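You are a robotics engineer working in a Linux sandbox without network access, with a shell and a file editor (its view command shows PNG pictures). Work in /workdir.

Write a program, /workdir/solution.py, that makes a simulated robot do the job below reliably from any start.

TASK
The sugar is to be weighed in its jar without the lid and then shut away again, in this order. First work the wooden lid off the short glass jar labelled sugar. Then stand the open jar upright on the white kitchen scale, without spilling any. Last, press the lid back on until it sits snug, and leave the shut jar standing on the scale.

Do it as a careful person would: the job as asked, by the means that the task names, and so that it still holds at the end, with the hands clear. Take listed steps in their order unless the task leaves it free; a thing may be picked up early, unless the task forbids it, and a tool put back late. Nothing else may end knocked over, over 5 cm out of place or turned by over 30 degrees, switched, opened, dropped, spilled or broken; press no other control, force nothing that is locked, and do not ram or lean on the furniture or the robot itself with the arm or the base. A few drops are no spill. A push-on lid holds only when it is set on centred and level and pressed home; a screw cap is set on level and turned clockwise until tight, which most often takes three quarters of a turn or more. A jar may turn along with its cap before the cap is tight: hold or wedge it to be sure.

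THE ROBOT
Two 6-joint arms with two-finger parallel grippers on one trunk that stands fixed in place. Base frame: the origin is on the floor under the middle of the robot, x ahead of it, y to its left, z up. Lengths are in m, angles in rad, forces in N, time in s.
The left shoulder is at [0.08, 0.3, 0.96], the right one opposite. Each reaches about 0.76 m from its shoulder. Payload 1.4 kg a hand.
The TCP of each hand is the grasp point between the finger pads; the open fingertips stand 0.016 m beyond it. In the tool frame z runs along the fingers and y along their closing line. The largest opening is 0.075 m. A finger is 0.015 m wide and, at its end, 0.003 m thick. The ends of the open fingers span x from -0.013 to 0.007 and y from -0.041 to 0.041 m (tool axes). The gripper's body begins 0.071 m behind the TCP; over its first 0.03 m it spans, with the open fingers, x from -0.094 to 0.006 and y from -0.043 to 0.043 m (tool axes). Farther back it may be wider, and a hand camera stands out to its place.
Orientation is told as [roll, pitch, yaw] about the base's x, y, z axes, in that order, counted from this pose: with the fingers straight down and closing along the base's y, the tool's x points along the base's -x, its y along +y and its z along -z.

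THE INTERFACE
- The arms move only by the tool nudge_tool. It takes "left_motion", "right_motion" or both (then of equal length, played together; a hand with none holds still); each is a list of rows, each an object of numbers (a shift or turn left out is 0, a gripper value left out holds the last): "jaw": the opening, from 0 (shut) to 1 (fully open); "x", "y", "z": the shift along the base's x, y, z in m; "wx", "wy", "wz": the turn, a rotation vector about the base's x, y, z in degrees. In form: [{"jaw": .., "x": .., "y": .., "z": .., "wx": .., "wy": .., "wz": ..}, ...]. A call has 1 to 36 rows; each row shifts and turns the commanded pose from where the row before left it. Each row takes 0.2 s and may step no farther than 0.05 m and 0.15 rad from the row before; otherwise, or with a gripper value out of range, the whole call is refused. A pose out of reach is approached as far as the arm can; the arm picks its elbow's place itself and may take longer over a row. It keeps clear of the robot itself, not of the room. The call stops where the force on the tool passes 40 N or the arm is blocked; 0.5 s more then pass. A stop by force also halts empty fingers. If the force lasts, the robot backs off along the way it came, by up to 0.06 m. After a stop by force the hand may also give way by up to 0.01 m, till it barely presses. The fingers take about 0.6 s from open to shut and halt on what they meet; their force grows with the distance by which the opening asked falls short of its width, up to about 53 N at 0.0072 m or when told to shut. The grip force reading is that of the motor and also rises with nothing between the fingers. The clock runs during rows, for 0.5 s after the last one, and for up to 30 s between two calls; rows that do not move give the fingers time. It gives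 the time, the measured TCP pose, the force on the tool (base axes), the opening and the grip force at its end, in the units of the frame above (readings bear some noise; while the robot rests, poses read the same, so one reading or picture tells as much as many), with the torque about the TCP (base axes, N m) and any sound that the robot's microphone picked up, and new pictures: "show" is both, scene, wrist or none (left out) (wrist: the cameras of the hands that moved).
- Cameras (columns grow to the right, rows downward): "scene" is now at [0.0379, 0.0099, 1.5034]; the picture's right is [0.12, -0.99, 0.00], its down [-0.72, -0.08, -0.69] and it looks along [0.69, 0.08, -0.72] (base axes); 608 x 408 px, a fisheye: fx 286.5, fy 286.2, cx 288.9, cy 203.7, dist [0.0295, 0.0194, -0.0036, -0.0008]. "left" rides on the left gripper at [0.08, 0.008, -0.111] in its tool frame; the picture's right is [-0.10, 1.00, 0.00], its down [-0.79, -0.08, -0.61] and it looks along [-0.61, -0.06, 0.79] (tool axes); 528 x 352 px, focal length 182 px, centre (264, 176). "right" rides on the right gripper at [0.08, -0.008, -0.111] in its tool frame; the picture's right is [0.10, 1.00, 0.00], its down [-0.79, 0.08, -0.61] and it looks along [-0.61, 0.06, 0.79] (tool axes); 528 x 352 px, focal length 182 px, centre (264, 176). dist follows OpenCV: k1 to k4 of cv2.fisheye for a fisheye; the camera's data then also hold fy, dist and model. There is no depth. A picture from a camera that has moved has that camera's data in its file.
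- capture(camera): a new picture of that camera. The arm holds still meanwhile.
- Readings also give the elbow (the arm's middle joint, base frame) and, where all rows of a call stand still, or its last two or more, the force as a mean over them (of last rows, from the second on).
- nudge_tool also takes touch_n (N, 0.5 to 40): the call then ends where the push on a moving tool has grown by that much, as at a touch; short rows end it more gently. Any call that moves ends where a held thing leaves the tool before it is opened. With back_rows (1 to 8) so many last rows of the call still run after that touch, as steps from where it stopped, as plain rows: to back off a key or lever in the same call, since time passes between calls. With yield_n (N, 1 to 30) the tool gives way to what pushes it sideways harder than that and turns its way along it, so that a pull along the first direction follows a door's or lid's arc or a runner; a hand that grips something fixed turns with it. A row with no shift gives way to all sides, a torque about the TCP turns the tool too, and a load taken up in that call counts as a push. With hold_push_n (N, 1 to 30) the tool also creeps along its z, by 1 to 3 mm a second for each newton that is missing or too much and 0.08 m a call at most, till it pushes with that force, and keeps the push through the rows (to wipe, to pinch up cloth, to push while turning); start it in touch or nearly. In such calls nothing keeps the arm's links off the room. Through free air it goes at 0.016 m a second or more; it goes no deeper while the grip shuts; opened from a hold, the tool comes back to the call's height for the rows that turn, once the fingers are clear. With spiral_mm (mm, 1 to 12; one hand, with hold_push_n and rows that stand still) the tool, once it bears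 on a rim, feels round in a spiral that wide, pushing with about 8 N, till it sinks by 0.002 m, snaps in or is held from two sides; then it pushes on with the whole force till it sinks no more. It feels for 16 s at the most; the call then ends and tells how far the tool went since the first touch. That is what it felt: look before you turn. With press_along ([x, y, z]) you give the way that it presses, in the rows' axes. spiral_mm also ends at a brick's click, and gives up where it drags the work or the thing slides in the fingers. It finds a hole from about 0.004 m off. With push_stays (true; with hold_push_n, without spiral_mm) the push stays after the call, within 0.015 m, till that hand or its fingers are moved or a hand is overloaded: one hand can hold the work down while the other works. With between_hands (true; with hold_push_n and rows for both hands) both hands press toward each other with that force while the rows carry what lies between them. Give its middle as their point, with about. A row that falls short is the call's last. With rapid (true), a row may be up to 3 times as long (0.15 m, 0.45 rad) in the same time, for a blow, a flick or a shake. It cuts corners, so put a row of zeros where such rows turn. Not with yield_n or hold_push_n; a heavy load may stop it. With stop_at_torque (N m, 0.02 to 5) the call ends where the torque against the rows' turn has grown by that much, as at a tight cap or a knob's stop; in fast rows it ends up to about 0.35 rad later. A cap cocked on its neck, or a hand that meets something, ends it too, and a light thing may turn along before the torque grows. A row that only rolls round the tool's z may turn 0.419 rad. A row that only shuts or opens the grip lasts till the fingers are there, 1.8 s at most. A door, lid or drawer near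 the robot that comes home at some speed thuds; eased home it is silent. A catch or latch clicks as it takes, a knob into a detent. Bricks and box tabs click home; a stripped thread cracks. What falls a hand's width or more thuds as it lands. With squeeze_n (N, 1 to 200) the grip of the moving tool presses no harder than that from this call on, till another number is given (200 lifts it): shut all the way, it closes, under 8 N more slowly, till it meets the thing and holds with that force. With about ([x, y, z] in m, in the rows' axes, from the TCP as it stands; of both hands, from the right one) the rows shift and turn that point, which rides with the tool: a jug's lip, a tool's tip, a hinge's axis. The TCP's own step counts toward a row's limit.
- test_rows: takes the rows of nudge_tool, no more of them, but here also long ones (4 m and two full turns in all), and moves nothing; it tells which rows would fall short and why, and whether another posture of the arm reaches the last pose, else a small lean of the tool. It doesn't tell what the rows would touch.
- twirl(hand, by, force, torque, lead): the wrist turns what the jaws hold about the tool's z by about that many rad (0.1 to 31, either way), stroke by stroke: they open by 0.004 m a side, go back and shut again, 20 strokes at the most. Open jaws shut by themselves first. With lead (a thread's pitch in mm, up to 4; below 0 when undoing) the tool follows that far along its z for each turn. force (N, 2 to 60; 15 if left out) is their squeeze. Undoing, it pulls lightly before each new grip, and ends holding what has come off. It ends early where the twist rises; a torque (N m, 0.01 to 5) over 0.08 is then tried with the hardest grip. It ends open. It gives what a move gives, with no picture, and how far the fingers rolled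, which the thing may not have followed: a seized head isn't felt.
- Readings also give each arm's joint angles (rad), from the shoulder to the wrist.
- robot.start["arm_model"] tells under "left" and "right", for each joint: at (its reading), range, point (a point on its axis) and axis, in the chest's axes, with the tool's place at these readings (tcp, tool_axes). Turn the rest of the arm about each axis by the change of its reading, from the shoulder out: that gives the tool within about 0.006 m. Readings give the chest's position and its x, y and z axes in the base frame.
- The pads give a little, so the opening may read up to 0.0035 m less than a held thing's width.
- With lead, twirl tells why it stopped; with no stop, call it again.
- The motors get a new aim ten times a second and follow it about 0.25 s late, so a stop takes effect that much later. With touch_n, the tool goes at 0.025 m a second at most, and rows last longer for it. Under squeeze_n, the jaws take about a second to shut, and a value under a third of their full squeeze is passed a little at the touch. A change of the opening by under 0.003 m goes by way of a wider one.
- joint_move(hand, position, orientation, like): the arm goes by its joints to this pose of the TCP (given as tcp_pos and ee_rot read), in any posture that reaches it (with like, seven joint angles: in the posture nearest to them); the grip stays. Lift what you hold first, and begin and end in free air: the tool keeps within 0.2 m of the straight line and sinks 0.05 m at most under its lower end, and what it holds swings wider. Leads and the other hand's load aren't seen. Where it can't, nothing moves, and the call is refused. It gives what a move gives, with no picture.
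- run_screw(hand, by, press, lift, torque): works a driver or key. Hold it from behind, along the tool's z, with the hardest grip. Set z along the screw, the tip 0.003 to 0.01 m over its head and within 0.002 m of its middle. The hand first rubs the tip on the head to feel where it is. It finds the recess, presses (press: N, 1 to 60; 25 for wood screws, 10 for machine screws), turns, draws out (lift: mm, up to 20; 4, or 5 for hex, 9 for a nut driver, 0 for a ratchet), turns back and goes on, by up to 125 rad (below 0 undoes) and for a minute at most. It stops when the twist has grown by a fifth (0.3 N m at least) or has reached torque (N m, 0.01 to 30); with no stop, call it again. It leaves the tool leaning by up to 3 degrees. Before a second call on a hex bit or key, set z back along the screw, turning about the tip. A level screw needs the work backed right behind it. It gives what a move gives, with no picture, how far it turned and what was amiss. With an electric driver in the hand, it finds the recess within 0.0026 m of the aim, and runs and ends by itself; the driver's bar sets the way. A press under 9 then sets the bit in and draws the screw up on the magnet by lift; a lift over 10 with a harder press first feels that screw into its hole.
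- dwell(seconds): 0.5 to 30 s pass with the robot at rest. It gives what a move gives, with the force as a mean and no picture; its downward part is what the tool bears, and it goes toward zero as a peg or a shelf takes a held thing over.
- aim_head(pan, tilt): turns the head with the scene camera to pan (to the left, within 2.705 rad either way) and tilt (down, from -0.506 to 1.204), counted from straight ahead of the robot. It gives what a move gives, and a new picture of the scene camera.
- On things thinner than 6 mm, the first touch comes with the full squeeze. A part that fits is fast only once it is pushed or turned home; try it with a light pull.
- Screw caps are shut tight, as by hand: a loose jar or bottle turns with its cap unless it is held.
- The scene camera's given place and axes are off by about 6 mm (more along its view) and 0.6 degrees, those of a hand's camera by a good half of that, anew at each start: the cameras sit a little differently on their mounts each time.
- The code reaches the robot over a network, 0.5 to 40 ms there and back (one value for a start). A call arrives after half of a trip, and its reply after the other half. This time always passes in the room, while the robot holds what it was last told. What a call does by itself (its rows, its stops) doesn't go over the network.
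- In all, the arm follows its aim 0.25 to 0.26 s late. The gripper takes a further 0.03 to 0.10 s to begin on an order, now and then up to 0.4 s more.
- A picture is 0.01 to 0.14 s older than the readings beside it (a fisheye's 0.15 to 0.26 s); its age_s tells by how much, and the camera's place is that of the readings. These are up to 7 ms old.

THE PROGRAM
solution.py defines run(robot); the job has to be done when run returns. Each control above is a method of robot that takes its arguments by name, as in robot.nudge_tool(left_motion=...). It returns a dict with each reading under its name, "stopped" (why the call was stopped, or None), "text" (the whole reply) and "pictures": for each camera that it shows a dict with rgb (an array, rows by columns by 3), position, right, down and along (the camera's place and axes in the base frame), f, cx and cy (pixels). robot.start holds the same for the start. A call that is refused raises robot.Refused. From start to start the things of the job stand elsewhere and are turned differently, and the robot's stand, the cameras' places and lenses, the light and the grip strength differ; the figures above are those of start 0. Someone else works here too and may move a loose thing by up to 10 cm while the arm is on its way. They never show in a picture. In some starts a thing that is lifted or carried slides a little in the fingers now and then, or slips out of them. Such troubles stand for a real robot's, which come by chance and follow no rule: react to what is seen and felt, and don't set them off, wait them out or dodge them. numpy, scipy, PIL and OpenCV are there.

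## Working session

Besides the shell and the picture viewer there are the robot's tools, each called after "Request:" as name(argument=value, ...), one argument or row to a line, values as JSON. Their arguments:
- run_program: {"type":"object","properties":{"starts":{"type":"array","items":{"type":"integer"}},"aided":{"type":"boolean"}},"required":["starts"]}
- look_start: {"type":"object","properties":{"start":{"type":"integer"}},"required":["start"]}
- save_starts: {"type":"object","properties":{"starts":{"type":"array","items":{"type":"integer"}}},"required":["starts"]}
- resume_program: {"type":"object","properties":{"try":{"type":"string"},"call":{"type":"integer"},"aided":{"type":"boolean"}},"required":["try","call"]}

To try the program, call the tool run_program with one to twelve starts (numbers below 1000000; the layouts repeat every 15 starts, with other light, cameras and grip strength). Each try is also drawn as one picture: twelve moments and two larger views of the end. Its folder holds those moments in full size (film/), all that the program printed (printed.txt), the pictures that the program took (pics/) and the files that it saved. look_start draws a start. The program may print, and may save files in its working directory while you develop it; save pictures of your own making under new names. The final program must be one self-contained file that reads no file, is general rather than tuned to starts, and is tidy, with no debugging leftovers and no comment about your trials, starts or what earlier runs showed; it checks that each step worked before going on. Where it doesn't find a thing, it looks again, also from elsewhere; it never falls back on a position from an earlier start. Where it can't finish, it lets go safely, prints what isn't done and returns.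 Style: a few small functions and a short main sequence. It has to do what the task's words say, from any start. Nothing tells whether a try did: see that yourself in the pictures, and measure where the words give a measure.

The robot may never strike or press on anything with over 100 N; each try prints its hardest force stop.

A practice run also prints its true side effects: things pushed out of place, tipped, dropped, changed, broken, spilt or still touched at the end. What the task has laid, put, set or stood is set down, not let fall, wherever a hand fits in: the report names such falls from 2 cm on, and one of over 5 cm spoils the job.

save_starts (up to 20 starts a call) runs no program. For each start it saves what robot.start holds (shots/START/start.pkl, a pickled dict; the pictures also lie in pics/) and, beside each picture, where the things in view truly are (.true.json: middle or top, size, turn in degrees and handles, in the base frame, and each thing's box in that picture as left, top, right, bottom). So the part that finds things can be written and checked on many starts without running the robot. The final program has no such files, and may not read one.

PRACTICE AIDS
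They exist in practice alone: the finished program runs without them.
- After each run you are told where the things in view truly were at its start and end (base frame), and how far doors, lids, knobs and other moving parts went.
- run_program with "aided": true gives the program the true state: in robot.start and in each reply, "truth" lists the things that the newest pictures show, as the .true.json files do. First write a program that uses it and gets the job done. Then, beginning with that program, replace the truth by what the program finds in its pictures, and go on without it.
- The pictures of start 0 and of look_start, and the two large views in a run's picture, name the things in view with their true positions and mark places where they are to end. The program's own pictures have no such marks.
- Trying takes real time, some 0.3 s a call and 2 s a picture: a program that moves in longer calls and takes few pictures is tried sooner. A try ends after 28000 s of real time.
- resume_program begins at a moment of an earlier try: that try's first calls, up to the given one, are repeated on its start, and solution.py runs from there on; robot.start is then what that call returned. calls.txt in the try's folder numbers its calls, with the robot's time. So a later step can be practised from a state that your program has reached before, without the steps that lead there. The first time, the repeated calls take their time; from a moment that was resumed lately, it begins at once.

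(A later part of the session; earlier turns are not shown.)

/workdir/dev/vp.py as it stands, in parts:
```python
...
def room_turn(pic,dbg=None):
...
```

```bash
cd /workdir/dev; cat > sc.py <<'E'
import numpy as np, cv2
from scipy.spatial.transform import Rotation as Rot
CELL=0.002
def axes(pic): return np.stack([pic['right'],pic['down'],pic['along']],1)
def project(pic,pts):
    c=(pts-pic['position'])@axes(pic)
    if 'dist' in pic:
        r=np.hypot(c[...,0],c[...,1])+1e-9; t=np.arctan2(r,c[...,2])
        s=t*np.polyval(np.r_[pic['dist'][::-1],1],t*t)/r
    else: s=1/np.maximum(c[...,2],1e-3)
    return c[...,:2]*s[...,None]*[pic['f'],pic.get('fy',pic['f'])]+[pic['cx']-.5,pic['cy']-.5]
def plan(pic,z):
    x,y=np.meshgrid(np.arange(0.3,1.0,CELL),np.arange(-0.6,0.6,CELL),indexing='ij')
    pts=np.stack([x,y,np.full_like(x,z)],-1)
    uv=project(pic,pts).astype('f4')
    return cv2.remap(pic['rgb'].astype('f4'),uv,None,cv2.INTER_LINEAR),pts
def disc(r):
    n=int(r/CELL); y,x=np.mgrid[-n:n+1,-n:n+1]; k=(np.hypot(x,y)<=r/CELL).astype('f4'); return k/k.sum()
def find_scale(pic,z=0.898):
    im,pts=plan(pic,z); g=im.min(2); best=None
    for lev in np.arange(60,200,10):
        m=cv2.morphologyEx((g>lev).astype('u1'),cv2.MORPH_OPEN,np.ones((5,5)))
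        for c in cv2.findContours(m,cv2.RETR_LIST,cv2.CHAIN_APPROX_NONE)[0]:
            (u,v),(a,b),ang=cv2.minAreaRect(c)
            s=np.sort([a+1,b+1])*CELL
            if np.abs(s/[0.17,0.22]-1).max()>0.12 or cv2.contourArea(c)<0.9*a*b: continue
            inside=cv2.drawContours(np.zeros_like(m),[c],0,1,-1)>0
            white=np.median(g[inside]); 
            cost=abs(lev-0.68*white)
            if best is None or cost<best[0]:
                core=cv2.erode(inside.astype('u1'),np.ones((7,7)))>0
                mid=pts[0,0]+[v*CELL,u*CELL,0]
                t=np.radians(ang+(90 if b>a else 0)); long=np.array([np.sin(t),np.cos(t),0])
                dark=pts[core&(g<0.7*white)]
                if len(dark)<10: continue
                long*=-np.sign((dark.mean(0)-mid)@long)
                best=(cost,mid,long,s,white)
    return best
def find_jar(pic,z=0.88):
    im,pts=plan(pic,z+0.112); L=np.log(im+8)
    red=np.clip(L[...,0]-L[...,1],-.1,.6)
    inner=cv2.filter2D(red,-1,disc(0.032)); 
    ring=(cv2.filter2D(red,-1,disc(0.056))*56**2-cv2.filter2D(red,-1,disc(0.044))*44**2)/(56**2-44**2)
    im2,_=plan(pic,z+0.025); g=np.log(im2.min(2)+8)
    a=cv2.filter2D(g,-1,disc(0.026)); b=(cv2.filter2D(g,-1,disc(0.062))*62**2-cv2.filter2D(g,-1,disc(0.05))*50**2)/(62**2-50**2)
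    sc=np.minimum((inner-ring)/0.3,1.5*np.clip((a-b)/0.6,0,None))
    i=np.unravel_index(np.argmax(sc),sc.shape)
    s2=sc.copy(); s2[np.linalg.norm(pts-pts[i],axis=2)<0.06]=0; j=np.unravel_index(np.argmax(s2),sc.shape)
    return pts[i],sc[i],(inner-ring)[i],(a-b)[i],s2[j],pts[j]
if __name__=='__main__':
    import pickle,json
    np.set_printoptions(precision=1,suppress=True,linewidth=200)
    for s in range(35):
        S=pickle.load(open(f'/workdir/shots/{s}/start.pkl','rb')); pic=S['pictures']['scene']
        T={o['name']:o for o in json.load(open(f'/workdir/shots/{s}/pics/000_scene.true.json'))['things']}
        b=find_scale(pic); j=find_jar(pic)
        print(s,'scale',None if b is None else ((b[1]-T['kitchen scale']['centre'])[:2]*1000,round(np.degrees(np.arctan2(b[2][1],b[2][0]))),b[3]*1000,int(b[4])),'jar',(j[0]-T['sugar jar']['centre'])[:2]*1000,np.round(j[1:5],2).tolist(),j[5][:2]*100,T['sugar jar']['centre'][:2],T['kitchen scale']['centre'][:2])
E
python3 sc.py | sed 's/array//g; s/0000000[0-9]*//g; s/9999999[0-9]*//g'
```

```text
0 scale (([-21.,  -1.]), 90, ([172., 216.]), 163) jar [ 265. -418.] [0.7099999785423279, 0.20999999344348907, 0.6299999952316284, 0.6600000262260437] [49.4 -0.6] [0.513, -0.002] [0.58, -0.18]
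1 scale (([-1.3,  8.1]), 91, ([175.4, 220.9]), 162) jar [ 224. -551.] [0.8399999737739563, 0.25, 0.5299999713897705, 0.5899999737739563] [65.8 19.6] [0.672, 0.193] [0.68, -0.13]
2 scale (([-11.,  -3.]), 90, ([172., 220.]), 164) jar [ 182. -426.] [0.7400000095367432, 0.2199999988079071, 0.4099999964237213, 0.6200000047683716] [65.6  6.8] [0.67, 0.072] [0.63, -0.13]
3 scale (([21., -1.]), 90, ([180., 224.]), 176) jar [ 286. -588.] [0.8199999928474426, 0.25, 0.4, 0.7099999785423279] [ 99.8 -44.8] [0.584, 0.248] [0.63, -0.08]
4 scale (([-16.,   8.]), 90, ([170., 218.]), 160) jar [ 151. -422.] [0.800000011920929, 0.23999999463558197, 0.5, 0.5799999833106995] [65.  11.6] [0.673, 0.11] [0.63, -0.08]
5 scale (([13.,  1.]), 90, ([176., 220.]), 161) jar [ 245. -582.] [0.7699999809265137, 0.23000000417232513, 0.5099999904632568, 0.6200000047683716] [63.2 20. ] [0.619, 0.2] [0.63, -0.13]
6 scale (([10., -4.]), 90, ([178., 222.]), 150) jar [ 149. -474.] [0.6800000071525574, 0.2, 0.27000001072883606, 0.5600000023841858] [69.4 11.2] [0.687, 0.116] [0.58, -0.13]
7 scale (([-3., 18.]), 90, ([176., 222.]), 164) jar [ 255. -405.] [0.7400000095367432, 0.2199999988079071, 0.4, 0.6100000143051147] [57.6  6.2] [0.581, 0.047] [0.63, -0.13]
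8 scale (([8., 1.]), 90, ([178., 224.]), 151) jar [ 189. -415.] [0.7099999785423279, 0.20999999344348907, 0.4099999964237213, 0.5899999737739563] [64.8 11.2] [0.641, 0.111] [0.58, -0.08]
9 scale (([-13.,  -1.]), 90, ([172., 220.]), 191) jar [ 269. -576.] [0.7599999904632568, 0.23000000417232513, 0.4699999988079071, 0.6299999952316284] [55.8 24. ] [0.571, 0.242] [0.63, -0.08]
10 scale (([-6., -3.]), 90, ([178., 220.]), 163) jar [ 245. -425.] [0.8100000023841858, 0.23999999463558197, 0.5699999928474426, 0.6600000262260437] [ 94.6 -41.6] [0.641, 0.103] [0.68, -0.08]
11 scale (([8., 0.]), 90, ([178., 222.]), 203) jar [ 224. -427.] [0.8100000023841858, 0.23999999463558197, 0.33000001311302185, 0.5799999833106995] [ 96.  -41.8] [0.676, 0.093] [0.68, -0.08]
12 scale (([  8., -13.]), 90, ([178., 224.]), 150) jar [ 214. -538.] [0.8600000143051147, 0.25999999046325684, 0.44999998807907104, 0.7699999809265137] [ 99.8 -52.4] [0.646, 0.136] [0.63, -0.13]
13 scale (([21., -2.]), 90, ([184., 226.]), 152) jar [ 240. -426.] [0.8500000238418579, 0.25, 0.4300000071525574, 0.5699999928474426] [70.   3.8] [0.682, 0.036] [0.68, -0.13]
14 scale (([22.,  7.]), 90, ([182., 224.]), 150) jar [ 287. -428.] [0.9100000262260437, 0.27000001072883606, 0.36000001430511475, 0.7900000214576721] [ 99.8 -44. ] [0.579, 0.1] [0.63, -0.08]
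15 scale (([6., 2.]), 90, ([178., 226.]), 187) jar [ 305. -392.] [0.7300000190734863, 0.2199999988079071, 0.28999999165534973, 0.6200000047683716] [51.4  0.2] [0.513, -0.002] [0.58, -0.18]
16 scale (([ 7., 14.]), 90, ([180., 222.]), 161) jar [ 226. -547.] [0.7799999713897705, 0.23000000417232513, 0.49000000953674316, 0.5899999737739563] [ 96.2 -45. ] [0.672, 0.193] [0.68, -0.13]
17 scale (([14.,  4.]), 90, ([178., 222.]), 146) jar [ 196. -450.] [0.7099999785423279, 0.20999999344348907, 0.5, 0.6800000071525574] [ 99.8 -49. ] [0.67, 0.072] [0.63, -0.13]
18 scale (([4.1, 6.8]), 91, ([176., 223.]), 147) jar [ 262. -570.] [0.8600000143051147, 0.25999999046325684, 0.3799999952316284, 0.6800000071525574] [ 99.2 -44.2] [0.584, 0.248] [0.63, -0.08]
19 scale (([ 1., -3.]), 90, ([176., 220.]), 180) jar [ 193. -424.] [0.800000011920929, 0.23999999463558197, 0.47999998927116394, 0.6399999856948853] [ 90.8 -41.8] [0.673, 0.11] [0.63, -0.08]
20 scale (([-2.,  5.]), 90, ([174., 220.]), 158) jar [ 227. -578.] [0.8100000023841858, 0.23999999463558197, 0.4699999988079071, 0.6000000238418579] [61.6 20. ] [0.619, 0.2] [0.63, -0.13]
21 scale (([-4.,  6.]), 90, ([174., 222.]), 181) jar [ 121. -484.] [0.8500000238418579, 0.25, 0.5799999833106995, 0.5799999833106995] [67.2 12.2] [0.687, 0.116] [0.58, -0.13]
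22 scale (([-5.3,  4.2]), 91, ([174.2, 220.8]), 181) jar [ 279. -395.] [0.75, 0.23000000417232513, 0.4699999988079071, 0.6299999952316284] [57.  5.] [0.581, 0.047] [0.63, -0.13]
23 scale (([-14.,   3.]), 90, ([166., 216.]), 173) jar [ 157. -401.] [0.8299999833106995, 0.25, 0.3499999940395355, 0.6100000143051147] [61.6 10.8] [0.641, 0.111] [0.58, -0.08]
24 scale (([3., 8.]), 90, ([176., 222.]), 161) jar [ 287. -570.] [0.75, 0.23000000417232513, 0.4300000071525574, 0.5899999737739563] [ 90.8 -40.6] [0.571, 0.242] [0.63, -0.08]
25 scale (([-14.,  -1.]), 90, ([174., 220.]), 173) jar [ 249. -431.] [0.800000011920929, 0.23999999463558197, 0.5400000214576721, 0.7099999785423279] [ 94.4 -41.4] [0.641, 0.103] [0.68, -0.08]
26 scale (([-19., -10.]), 90, ([172., 222.]), 174) jar [ 212. -401.] [0.7400000095367432, 0.2199999988079071, 0.3799999952316284, 0.6499999761581421] [ 99.8 -45. ] [0.676, 0.093] [0.68, -0.08]
27 scale (([-4., -6.]), 90, ([178., 222.]), 158) jar [ 202. -522.] [0.8199999928474426, 0.25, 0.47999998927116394, 0.6800000071525574] [ 99.2 -50.4] [0.646, 0.136] [0.63, -0.13]
28 scale (([-12.,   6.]), 90, ([174., 218.]), 148) jar [ 192. -404.] [0.7099999785423279, 0.20999999344348907, 0.5099999904632568, 0.6499999761581421] [ 99.8 -48. ] [0.682, 0.036] [0.68, -0.13]
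29 scale (([-11.,   4.]), 90, ([172., 218.]), 182) jar [ 259. -414.] [0.8500000238418579, 0.25, 0.6299999952316284, 0.6399999856948853] [ 88.6 -40. ] [0.579, 0.1] [0.63, -0.08]
30 scale (([-11.,   2.]), 90, ([172., 218.]), 172) jar [ 267. -408.] [0.7300000190734863, 0.2199999988079071, 0.5199999809265137, 0.6399999856948853] [50.  -0.6] [0.513, -0.002] [0.58, -0.18]
31 scale (([2.1, 2.2]), 89, ([176.6, 221.5]), 180) jar [ 220. -575.] [0.7599999904632568, 0.23000000417232513, 0.3799999952316284, 0.5799999833106995] [ 99.4 -48.6] [0.672, 0.193] [0.68, -0.13]
32 scale (([-21.4,   3.8]), 91, ([169.2, 216.7]), 145) jar [ 170. -410.] [0.75, 0.23000000417232513, 0.3700000047683716, 0.6399999856948853] [64.   7.2] [0.67, 0.072] [0.63, -0.13]
33 scale (([-9., 10.]), 90, ([172., 218.]), 137) jar [ 260. -554.] [0.8399999737739563, 0.25, 0.6899999976158142, 0.6299999952316284] [ 88.8 -39.6] [0.584, 0.248] [0.63, -0.08]
34 scale (([ 7., -3.]), 90, ([180., 224.]), 163) jar [ 183. -452.] [0.7799999713897705, 0.23000000417232513, 0.36000001430511475, 0.7200000286102295] [ 99.8 -45.4] [0.673, 0.11] [0.63, -0.08]
```

```bash
cd /workdir/dev; cat > vis.py <<'E'
import numpy as np, cv2
from scipy.spatial.transform import Rotation as Rot
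from scipy.ndimage import map_coordinates, gaussian_filter1d
from vp import room_turn
from sc import project, axes
LID_R,LID_H=0.0355,0.02
def levelled(pic):
    R,sd=room_turn(pic)
    return dict(pic,**{k:R@pic[k] for k in ('right','down','along')}),R
def ring(r,z,n=48):
    t=np.linspace(0,2*np.pi,n,endpoint=False); return np.c_[r*np.cos(t),r*np.sin(t),np.full(n,z)]
LID=np.r_[ring(LID_R,-0.01),ring(LID_R,0.0085),ring(LID_R-0.0015,0.01)]
def outline(pic,pts,step=2.0):
    uv=project(pic,pts); h=cv2.convexHull(uv.astype('f4'),returnPoints=False)[:,0]; h=np.r_[h,h[0]]
    s=np.r_[0,np.cumsum(np.linalg.norm(np.diff(uv[h],axis=0),axis=1))]
    t=np.arange(0,s[-1],step); k=np.clip(np.searchsorted(s,t,'right')-1,0,len(h)-2)
    P=np.stack([np.interp(t,s,pts[h,i]) for i in range(3)],1)
    d=uv[h[k+1]]-uv[h[k]]; n=np.c_[d[:,1],-d[:,0]]/np.linalg.norm(d,axis=1)[:,None]
    return P,n
def sample(im,uv):
    return cv2.remap(im,uv.astype('f4'),None,cv2.INTER_LINEAR,borderMode=cv2.BORDER_REPLICATE)
def woodness(rgb):
    L=np.log(cv2.GaussianBlur(rgb.astype('f4'),(0,0),0.8)+6)
    grey=np.median((L-L.mean(2,keepdims=True))[L.mean(2)>np.median(L)],axis=0)
    L=L-grey; rg=L[...,0]-L[...,1]; gb=L[...,1]-L[...,2]
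    return (np.interp(rg,[0.08,0.2,0.55,0.8],[0,1,1,0])*np.interp(gb,[-0.02,0.08],[0,1])).astype('f4')
def fit(pic,shape,c,feat,reaches,hide=None,R=np.eye(3),tilt=0,dbg=None):
    c=np.array(c,float)
    for reach in reaches:
        P,n=outline(pic,c+shape@R.T); uv=project(pic,P)
        ok=(uv>3).all(1)&(uv<np.array(pic['rgb'].shape[1::-1])-4).all(1)
        if hide is not None: ok&=sample(hide,uv[None])[0]<0.5
        P,n,uv=P[ok],n[ok],uv[ok]
        t=np.arange(-reach-3,reach+3.01,0.25)
        prof=sample(feat,uv[:,None]+t[None,:,None]*n[:,None])
        g=gaussian_filter1d(prof,3,axis=1,order=1)*4
        g=-g if g.ndim==2 else np.linalg.norm(g,axis=2)
        g=g*np.exp(-0.5*(t/reach)**2*0.5)*(np.abs(t)<=reach)
        k=g.argmax(1); off=t[k]; w0=np.clip(g.max(1)/(np.percentile(g.max(1),60)+1e-9),0,1)
        moves=[np.tile(e,(len(P),1)) for e in np.eye(3)]+[np.cross(e,P-c) for e in np.eye(3)[:2*bool(tilt)]]
        Jm=np.stack([((project(pic,P+1e-4*m)-uv)*n).sum(1)/1e-4 for m in moves],1)
        x=np.zeros(len(moves)); res=off
        for s in (reach,reach/2,reach/3,max(reach/4,.5)):
            w=w0/(1+(res/s)**2)
            x=np.linalg.solve((Jm*w[:,None]).T@Jm+np.diag([1e3]*3+[1.]*(len(moves)-3)),Jm.T@(w*off)); res=off-Jm@x
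        c=c+x[:3]
        if tilt: R=Rot.from_rotvec([x[3],x[4],0]).as_matrix()@R
    if dbg is not None: dbg.update(uv=uv,pts=uv+off[:,None]*n,res=res,w=w0)
    return c,R,np.mean((np.abs(res)<0.8)*(w0>.2))
def seek_lid(pic,guess,wood,span=0.06):
    best=(-1,guess); ray=guess-pic['position']; d=np.linalg.norm(ray)
    for k in (0.8,0.9,1,1.12,1.25):
        c=pic['position']+ray*k
        uv=project(pic,c+LID); lo=np.floor(uv.min(0))-6; size=(uv.max(0)-lo+7).astype(int)
        m=cv2.fillConvexPoly(np.zeros(size[::-1],'f4'),cv2.convexHull((uv-lo).round().astype('i4')),1)
        o=cv2.dilate(m,np.ones((9,9)))-m
        sc=cv2.filter2D(wood,-1,m/m.sum()-0.7*o/o.sum(),anchor=(int(size[0]//2),int(size[1]//2)),borderType=cv2.BORDER_CONSTANT)
        v,u=np.indices(sc.shape); du=u-(lo[0]+size[0]//2); dv=v-(lo[1]+size[1]//2)
        depth=(c-pic['position'])@pic['along']
        sc[np.hypot(du,dv)*depth/pic['f']>span]=-1
        i=np.unravel_index(sc.argmax(),sc.shape)
        if sc[i]>best[0]: best=(sc[i],c+(du[i]*pic['right']+dv[i]*pic['down'])*depth/pic['f'])
    return best
def find_lid(pic,guess,dbg=None,hide=None,tilt=0):
    wood=woodness(pic['rgb'])
    sc,c=seek_lid(pic,np.array(guess,float),wood)
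    c,R,q=fit(pic,LID,c,wood,(8,5,3),hide)
    c,R,q=fit(pic,LID,c,np.sqrt(pic['rgb'].astype('f4')),(3,2,1.5),hide,tilt=tilt,dbg=dbg)
    if dbg is not None: dbg.update(wood=wood,sc=sc,R=R)
    return c,q
def tile(pic,d,size=300):
    im=pic['rgb'][...,::-1]; uv=d['uv']; m=(uv.min(0)+uv.max(0))/2; r=max(np.ptp(uv,axis=0))*0.7; s=size/2/r
    M=np.array([[-s,0,size/2+s*m[0]],[0,-s,size/2+s*m[1]]])
    t=cv2.warpAffine(im,M,(size,size),flags=cv2.INTER_CUBIC); t=(255*(t/255.)**0.7).astype('u1')
    for p,e in zip(d['pts'],d['res']): cv2.circle(t,tuple((M@[*p,1]).round().astype(int)),1,(0,255,0) if abs(e)<.8 else (0,0,255),-1)
    return t
def grid(ts,cols,out='/workdir/view/s.png'):
    while len(ts)%cols: ts.append(np.zeros_like(ts[0]))
    cv2.imwrite(out,np.vstack([np.hstack(ts[i:i+cols]) for i in range(0,len(ts),cols)]))
if __name__=='__main__':
    import pickle
    np.set_printoptions(precision=1,suppress=True)
    T=np.array([0.581,0.047,0.987]); ts=[]
    for run in ('002','003'):
        L=pickle.load(open(f'/workdir/runs/{run}_start7/log.pkl','rb'))
        for i,r in enumerate(L[1:],1):
            for h,pic in r.get('pictures',{}).items():
                if h=='scene': continue
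                if h+'_tcp_pos' not in r: continue
                p,R=levelled(pic); d={}
                c,q=find_lid(p,T,d)
                camerr=T-c; tcp=np.array(r[h+'_tcp_pos']); tcperr=pic['position']+camerr+R@(tcp-pic['position'])-tcp
                print(run,i,h,'cam',camerr*1000,'tcp',tcperr*1000,'dist',int(np.linalg.norm(c-pic['position'])*1000),round(q,2),round(float(d['sc']),2))
                ts.append(tile(p,d))
    grid(ts,6)
E
python3 vis.py
```

```text
002 3 left cam [ 9.6 -7.4 -0.2] tcp [17.8 -4.1 -2.4] dist 236 0.54 0.53
002 4 left cam [-5.3  3.6 -2.3] tcp [ 2.8  6.3 -4. ] dist 216 0.97 0.34
002 7 right cam [-1.2 -9.4  1. ] tcp [-3.4 -7.9 -1.9] dist 324 0.96 0.54
002 9 right cam [ 0.  -6.4  4.1] tcp [-2.2 -4.7  1.6] dist 350 0.95 0.83
002 10 right cam [-0.4 -1.6  2. ] tcp [-3.1 -0.5 -0.4] dist 389 0.98 0.83
003 3 left cam [-84.8  78.6 -42.9] tcp [-78.5  82.2 -44.3] dist 300 0.52 0.4
003 4 left cam [-31.3  31.5 -19.6] tcp [-23.9  35.2 -21.9] dist 160 0.47 0.55
003 5 left cam [-23.3  24.5 -14.8] tcp [-15.8  28.4 -17.2] dist 148 0.51 0.58
003 6 left cam [-17.1  11.5   4.7] tcp [-10.3  15.7   1.6] dist 161 0.44 0.59
003 8 right cam [ -0.9 -10.    1.9] tcp [-2.8 -8.2 -0.9] dist 305 0.98 0.58
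003 9 left cam [-60.5  48.1  -9.2] tcp [-53.6  52.1 -11. ] dist 284 0.36 0.27
003 10 right cam [ 1.7 -5.8 -0.1] tcp [-0.2 -3.7 -3.2] dist 224 0.95 0.51
```

View /workdir/view/s.png

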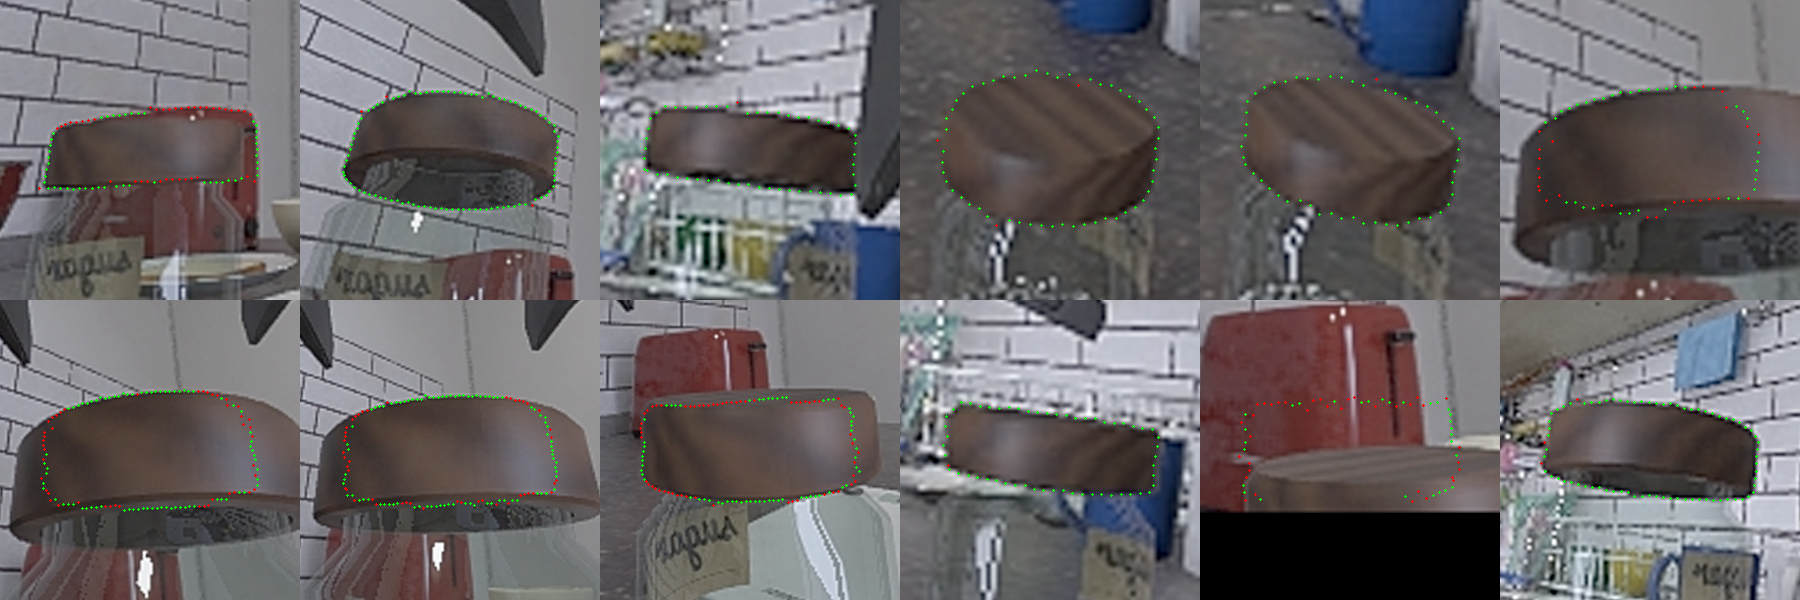

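```bash
cd /workdir/dev; python3 - <<'E'
s=open('vis.py').read()
a=s.index('def seek_lid'); b=s.index('def tile')
s=s[:a]+'''def seek(pic,shape,guess,span,hide=None,inner=None):
    ray=guess-pic['position']; d=np.linalg.norm(ray); step=2.2*(ray@pic['along'])/pic['f']
    fwd=ray/d; side=np.cross([0,0,1],fwd); side/=np.linalg.norm(side); up=np.cross(fwd,side)
    im=cv2.GaussianBlur(np.sqrt(pic['rgb'].astype('f4')),(0,0),1.3)
    grad=[cv2.Sobel(im,-1,*k,scale=1/8) for k in ((1,0),(0,1))]
    if hide is not None: grad=[g*(1-hide[...,None]) for g in grad]
    a,b=np.meshgrid(np.arange(-span,span,step),np.arange(-span,span,step*3))
    flat=a.reshape(-1,1)*side+b.reshape(-1,1)*fwd
    out=[]
    for h in np.arange(-span,span,step):
        c=guess+h*up; P,n=outline(pic,c+shape); k=np.linspace(0,len(P)-1,48).astype(int); P,n=P[k],n[k]
        uv=project(pic,P+flat[:,None]); gx,gy=(sample(g,uv) for g in grad)
        across=np.linalg.norm(gx*n[:,:1]+gy*n[:,1:],axis=2); along=np.linalg.norm(gx*n[:,1:]-gy*n[:,:1],axis=2)
        sc=(np.maximum(across-along,0)/(across+0.2)).mean(1)
        if inner is not None: sc+=0.4*sample(inner,project(pic,c+0.7*(P-c)+flat[:,None])).mean(1)
        out.append((sc.max(),c+flat[sc.argmax()]))
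    return sorted(out,key=lambda o:-o[0])
def find_lid(pic,guess,dbg=None,hide=None,tilt=0,span=0.03):
    wood=woodness(pic['rgb'])
    sc,c=seek(pic,LID,np.array(guess,float),span,hide,wood)[0]
    c,R,q=fit(pic,LID,c,np.sqrt(pic['rgb'].astype('f4')),(3,2,2,1.5),hide,tilt=tilt,dbg=dbg)
    if dbg is not None: dbg.update(wood=wood,sc=sc,R=R)
    return c,q
'''+s[b:]
open('vis.py','w').write(s)
E
time python3 vis.py
```

```text
002 3 left cam [ 9.8 -7.4 -0.2] tcp [17.9 -4.1 -2.4] dist 236 0.59 0.88
002 4 left cam [-5.4  3.7 -2.4] tcp [ 2.7  6.4 -4.1] dist 216 0.99 0.85
002 7 right cam [-0.8 -8.8  1.1] tcp [-3.  -7.3 -1.9] dist 323 0.96 0.99
002 9 right cam [ 0.2 -6.2  4. ] tcp [-2.  -4.5  1.5] dist 350 0.95 0.93
002 10 right cam [-0.4 -1.6  2. ] tcp [-3.1 -0.5 -0.4] dist 389 0.98 0.87
003 3 left cam [-4.4  2.5 -3. ] tcp [ 1.9  6.1 -4.3] dist 183 0.98 0.86
003 4 left cam [-3.8  1.5 -1.6] tcp [ 3.6  5.1 -3.9] dist 117 0.93 0.89
003 5 left cam [-3.7  1.  -2.4] tcp [ 3.7  4.9 -4.9] dist 116 0.93 0.87
003 6 left cam [-4.3  0.7  0.1] tcp [ 2.5  4.9 -3. ] dist 144 0.91 0.88
003 8 right cam [-0.8 -9.8  1.9] tcp [-2.8 -8.1 -0.9] dist 305 0.96 0.99
003 9 left cam [-3.2 -2.1 -1.6] tcp [ 3.7  1.9 -3.4] dist 210 0.98 0.65
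003 10 right cam [ 1.7 -5.7 -0. ] tcp [-0.2 -3.6 -3.2] dist 224 0.95 0.96
real	0m5.664s
user	0m4.838s
sys	0m0.745s
```

```bash
cd /workdir/dev; python3 - <<'E'
import pickle,numpy as np,cv2
from vis import *
np.set_printoptions(precision=4,suppress=True)
R0=np.diag([-1.,1,-1])
for h in ('left','right'):
    Ps=[];As=[]
    for s in range(35):
        r=pickle.load(open(f'/workdir/shots/{s}/start.pkl','rb'));pic=r['pictures'][h]
        A=Rot.from_euler('xyz',r[h+'_ee_rot']).as_matrix()@R0
        Ps.append((pic['position']-r[h+'_tcp_pos'])@A); As.append(A.T@axes(pic))
    print(h,np.mean(Ps,0),np.std(Ps,0),np.mean(As,0).T.ravel(),np.std(As,0).max())
L=pickle.load(open('/workdir/runs/004_start7/log.pkl','rb'))
ts=[]
for h in ('left','right'):
  for i in (9,8):
    r=L[i];pic=r['pictures'][h];A=Rot.from_euler('xyz',r[h+'_ee_rot']).as_matrix()@R0;P=np.array(r[h+'_tcp_pos']);g=r[h+'_finger_gap']/2
    s=4.5;x0,y0=180,130
    im=cv2.resize(pic['rgb'][y0:y0+135,x0:x0+170,::-1],None,fx=s,fy=s,interpolation=cv2.INTER_CUBIC); im=(255*(im/255.)**.55).astype('u1')
    for sg in (-1,1):
        pl=np.array([[.006,g,-.06],[.006,g,.016],[-.005,g,.016],[-.045,g,-.024],[-.07,g,-.036]])*[1,sg,1]
        uv=(project(pic,P+pl@A.T)-[x0,y0]+.5)*s-.5
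        cv2.polylines(im,[uv.round().astype('i4')],False,(0,255,0),1)
    ts.append(im)
grid(ts,2)
E
```

```text
left [ 0.0804  0.0078 -0.1106] [0.0004 0.0002 0.0002] [-0.0973  0.9952  0.0001 -0.7869 -0.0769 -0.6123 -0.6094 -0.0597  0.7906] 0.0011281603153820929
right [ 0.0803 -0.0079 -0.1103] [0.0003 0.0003 0.0002] [ 0.0975  0.9952  0.0001 -0.787   0.0772 -0.6121 -0.6092  0.0596  0.7908] 0.0013692691042620781
```

View /workdir/view/s.png

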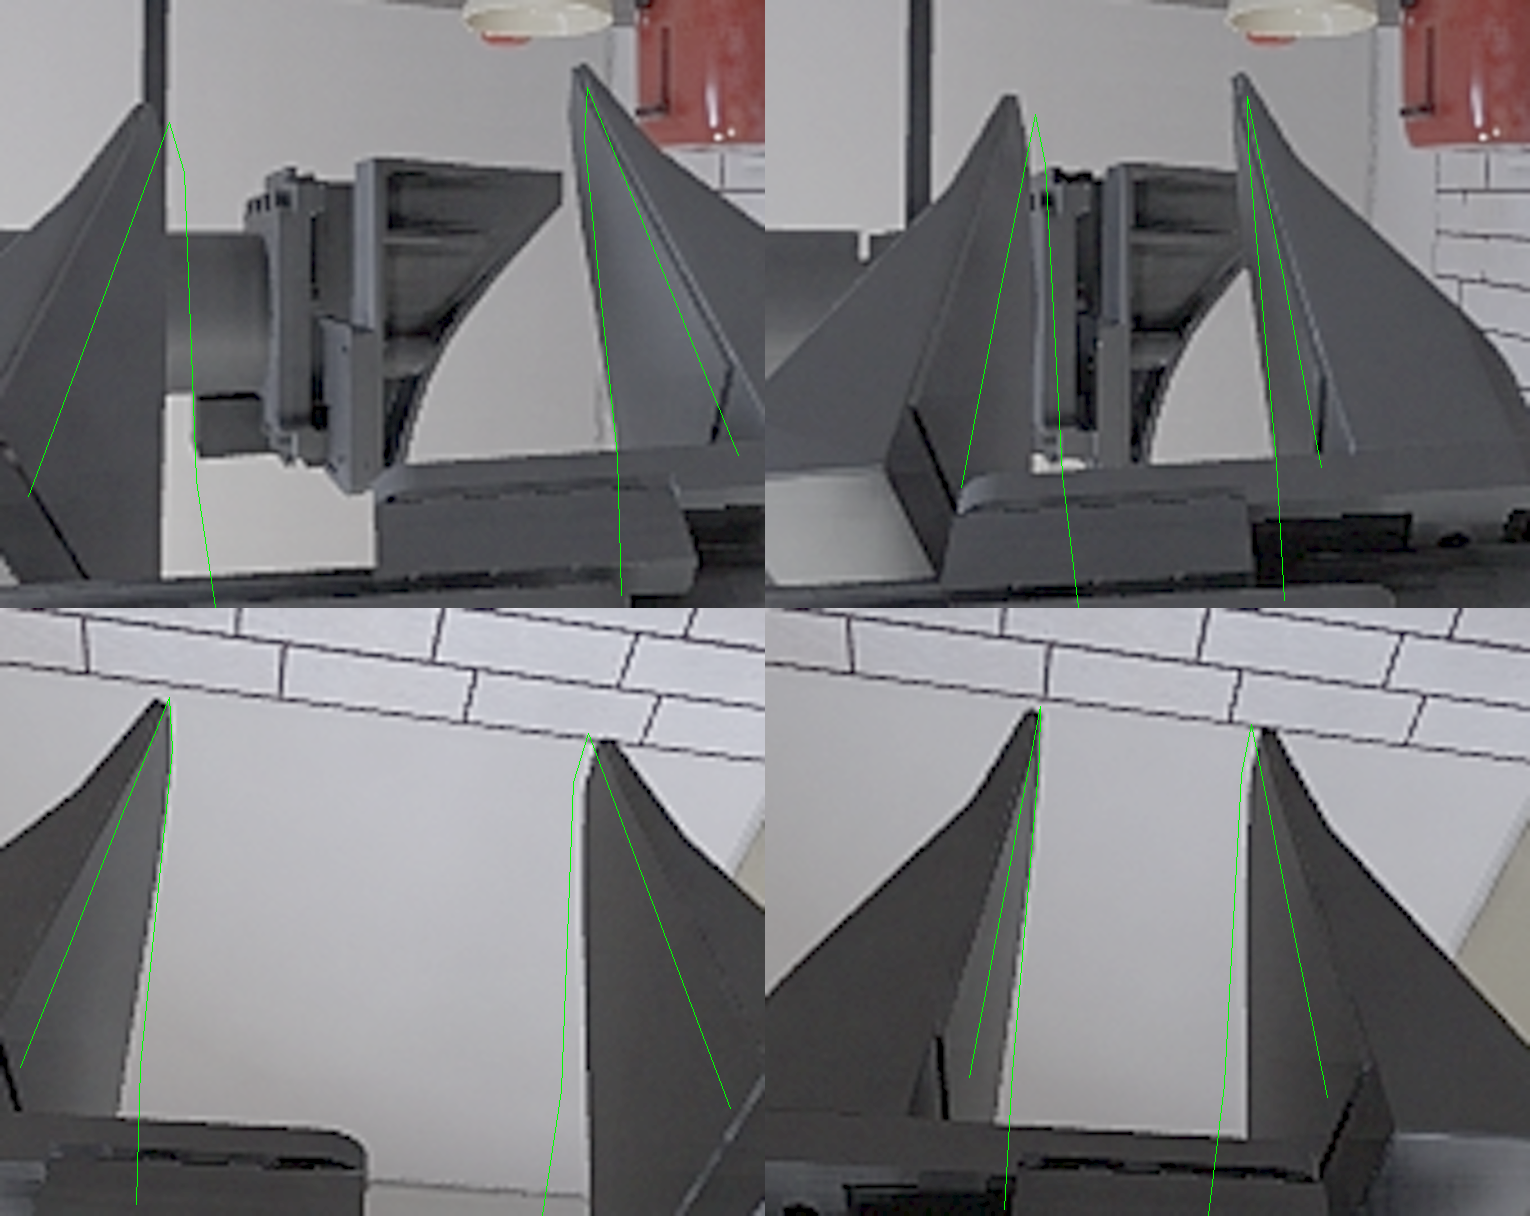

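```bash
cd /workdir/dev; cat > fing.py <<'E'
import pickle,numpy as np,cv2
from vis import *
np.set_printoptions(precision=2,suppress=True,linewidth=200)
R0=np.diag([-1.,1,-1])
def toolview(r,h):
    pic=r['pictures'][h];A=Rot.from_euler('xyz',r[h+'_ee_rot']).as_matrix()@R0;P=np.array(r[h+'_tcp_pos'])
    return dict(pic,position=(pic['position']-P)@A,**{k:pic[k]@A for k in ('right','down','along')}),r[h+'_finger_gap']/2
V=[toolview(pickle.load(open(f'/workdir/shots/{s}/start.pkl','rb')),h) for s in range(35) for h in ('left','right')]
# inner edge far->tip, then outer edge tip->base
F=np.array([[-.045,0,-.024],[-.025,0,-.004],[-.005,0,.016],[.006,0,.016],[.006,.002,.016],[.006,.008,-.008],[.006,.020,-.03],[.006,.03,-.048]])
def pts(F,g,sg,n=8):
    Q=(F+[0,g,0])*[1,sg,1]; t=(np.arange(n)+.5)/n
    W=np.zeros(((len(F)-1)*n,len(F)))
    for i in range(len(F)-1): W[i*n:(i+1)*n,i]=1-t; W[i*n:(i+1)*n,i+1]=t
    return W,Q
T=np.zeros((len(V),3))
free=[(0,0),(1,0),(2,0),(4,1),(5,1),(6,1),(7,1),(5,2)]
for it,reach in enumerate((10,8,6,4,3,2,2,2,2,2)):
    rowsJ=[];rhs=[];ws=[]
    for i,(v,g) in enumerate(V):
        v=dict(v,position=v['position']+T[i]); grey=np.sqrt(v['rgb'].astype('f4').mean(2))
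        for sg in (-1,1):
            W,Q=pts(F,g,sg); P=W@Q; uv=project(v,P); d=np.repeat(np.diff(project(v,Q),axis=0),8,0); ln=np.linalg.norm(d,axis=1)
            n=sg*np.c_[d[:,1],-d[:,0]]/ln[:,None]
            t=np.arange(-reach-3,reach+3.01,.25); prof=sample(grey,uv[:,None]+t[None,:,None]*n[:,None])
            gr=gaussian_filter1d(prof,3,axis=1,order=1)*4*(np.abs(t)<=reach); off=t[gr.argmax(1)]; w=np.clip(gr.max(1)/1.0,0,1)**2*np.clip(ln/12,0,1)
            Jm=np.zeros((len(P),len(free)+3*len(V)))
            for k,(a,b) in enumerate(free):
                F2=F.copy();F2[a,b]+=1e-4; Jm[:,k]=((project(v,W@pts(F2,g,sg)[1])-uv)*n).sum(1)/1e-4
            for k in range(3): Jm[:,len(free)+3*i+k]=((project(v,P-1e-4*np.eye(3)[k])-uv)*n).sum(1)/1e-4
            rowsJ.append(Jm);rhs.append(off);ws.append(w)
    Jm=np.vstack(rowsJ);b=np.concatenate(rhs);w0=np.concatenate(ws);res=b
    pr=np.r_[np.full(len(free),1e4),np.full(T.size,1e5)]
    for s in (reach,reach/2,max(.5,reach/4)):
        w=w0/(1+(res/s)**2); x=np.linalg.solve((Jm*w[:,None]).T@Jm+np.diag(pr),Jm.T@(w*b)-pr*np.r_[np.zeros(len(free)),T.ravel()]); res=b-Jm@x
    for k,(a,c) in enumerate(free): F[a,c]+=x[k]
    T+=x[len(free):].reshape(-1,3)
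    print(it,np.median(np.abs(res[w0>.5])),T[::2].mean(0)*1e3,T[1::2].mean(0)*1e3,T.std(0)*1e3)
print(F*1000)
print(np.median(res.reshape(-1,2,2,7,8),axis=(0,4)).reshape(4,7))
print(T[14:16]*1e3)
ts=[]
for i in (0,1,14,15,40,41):
    v,g=V[i];v=dict(v,position=v['position']+T[i]); s=3;x0,y0=150,130
    im=cv2.resize(v['rgb'][y0:y0+135,x0:x0+230,::-1],None,fx=s,fy=s,interpolation=cv2.INTER_CUBIC); im=(255*(im/255.)**.55).astype('u1')
    for sg in (-1,1): cv2.polylines(im,[((project(v,pts(F,g,sg)[1])-[x0,y0]+.5)*s-.5).round().astype('i4')],False,(0,255,0),1)
    ts.append(im)
grid(ts[:4],2)
E
python3 fing.py
```

```text
0 0.25824929925517737 [-0.08  0.49  1.73] [-0.34 -0.38  1.8 ] [3.11 2.21 3.99]
1 0.17667683085954525 [-0.36  0.47  1.48] [-0.45 -0.37  1.75] [3.19 2.15 3.84]
2 0.21259773594824577 [-0.4   0.48  1.48] [-0.49 -0.36  1.76] [3.2  2.15 3.84]
3 0.2233886487976615 [-0.4   0.48  1.48] [-0.49 -0.36  1.76] [3.21 2.15 3.83]
4 0.2315498263966312 [-0.4   0.48  1.47] [-0.49 -0.35  1.74] [3.2  2.15 3.82]
5 0.22833377345176792 [-0.39  0.48  1.45] [-0.49 -0.35  1.72] [3.2  2.15 3.8 ]
6 0.23419676849352988 [-0.4   0.48  1.45] [-0.49 -0.35  1.72] [3.2  2.15 3.79]
7 0.2377445276877606 [-0.39  0.48  1.44] [-0.48 -0.35  1.72] [3.2  2.15 3.79]
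8 0.23724910926972828 [-0.4   0.48  1.45] [-0.49 -0.35  1.72] [3.2  2.15 3.79]
9 0.23775128189356798 [-0.39  0.48  1.43] [-0.48 -0.35  1.72] [3.2  2.15 3.79]
[[-33.55   0.   -24.  ]
 [-21.04   0.    -4.  ]
 [ -5.13   0.    16.  ]
 [  6.     0.    16.  ]
 [  6.     2.57  16.  ]
 [  6.     7.36 -10.7 ]
 [  6.    15.5  -30.  ]
 [  6.    23.04 -48.  ]]
[[ 0.01 -0.   -0.01 -0.    0.01  0.01  0.  ]
 [-0.25  0.    0.   -0.01  0.   -0.   -0.02]
 [-0.24  0.01 -0.   -0.   -0.   -0.   -0.  ]
 [ 0.03  0.01 -0.01 -0.23  0.    0.01  0.01]]
[[-3.26  2.92 -2.27]
 [-1.19 -0.74  3.54]]
```

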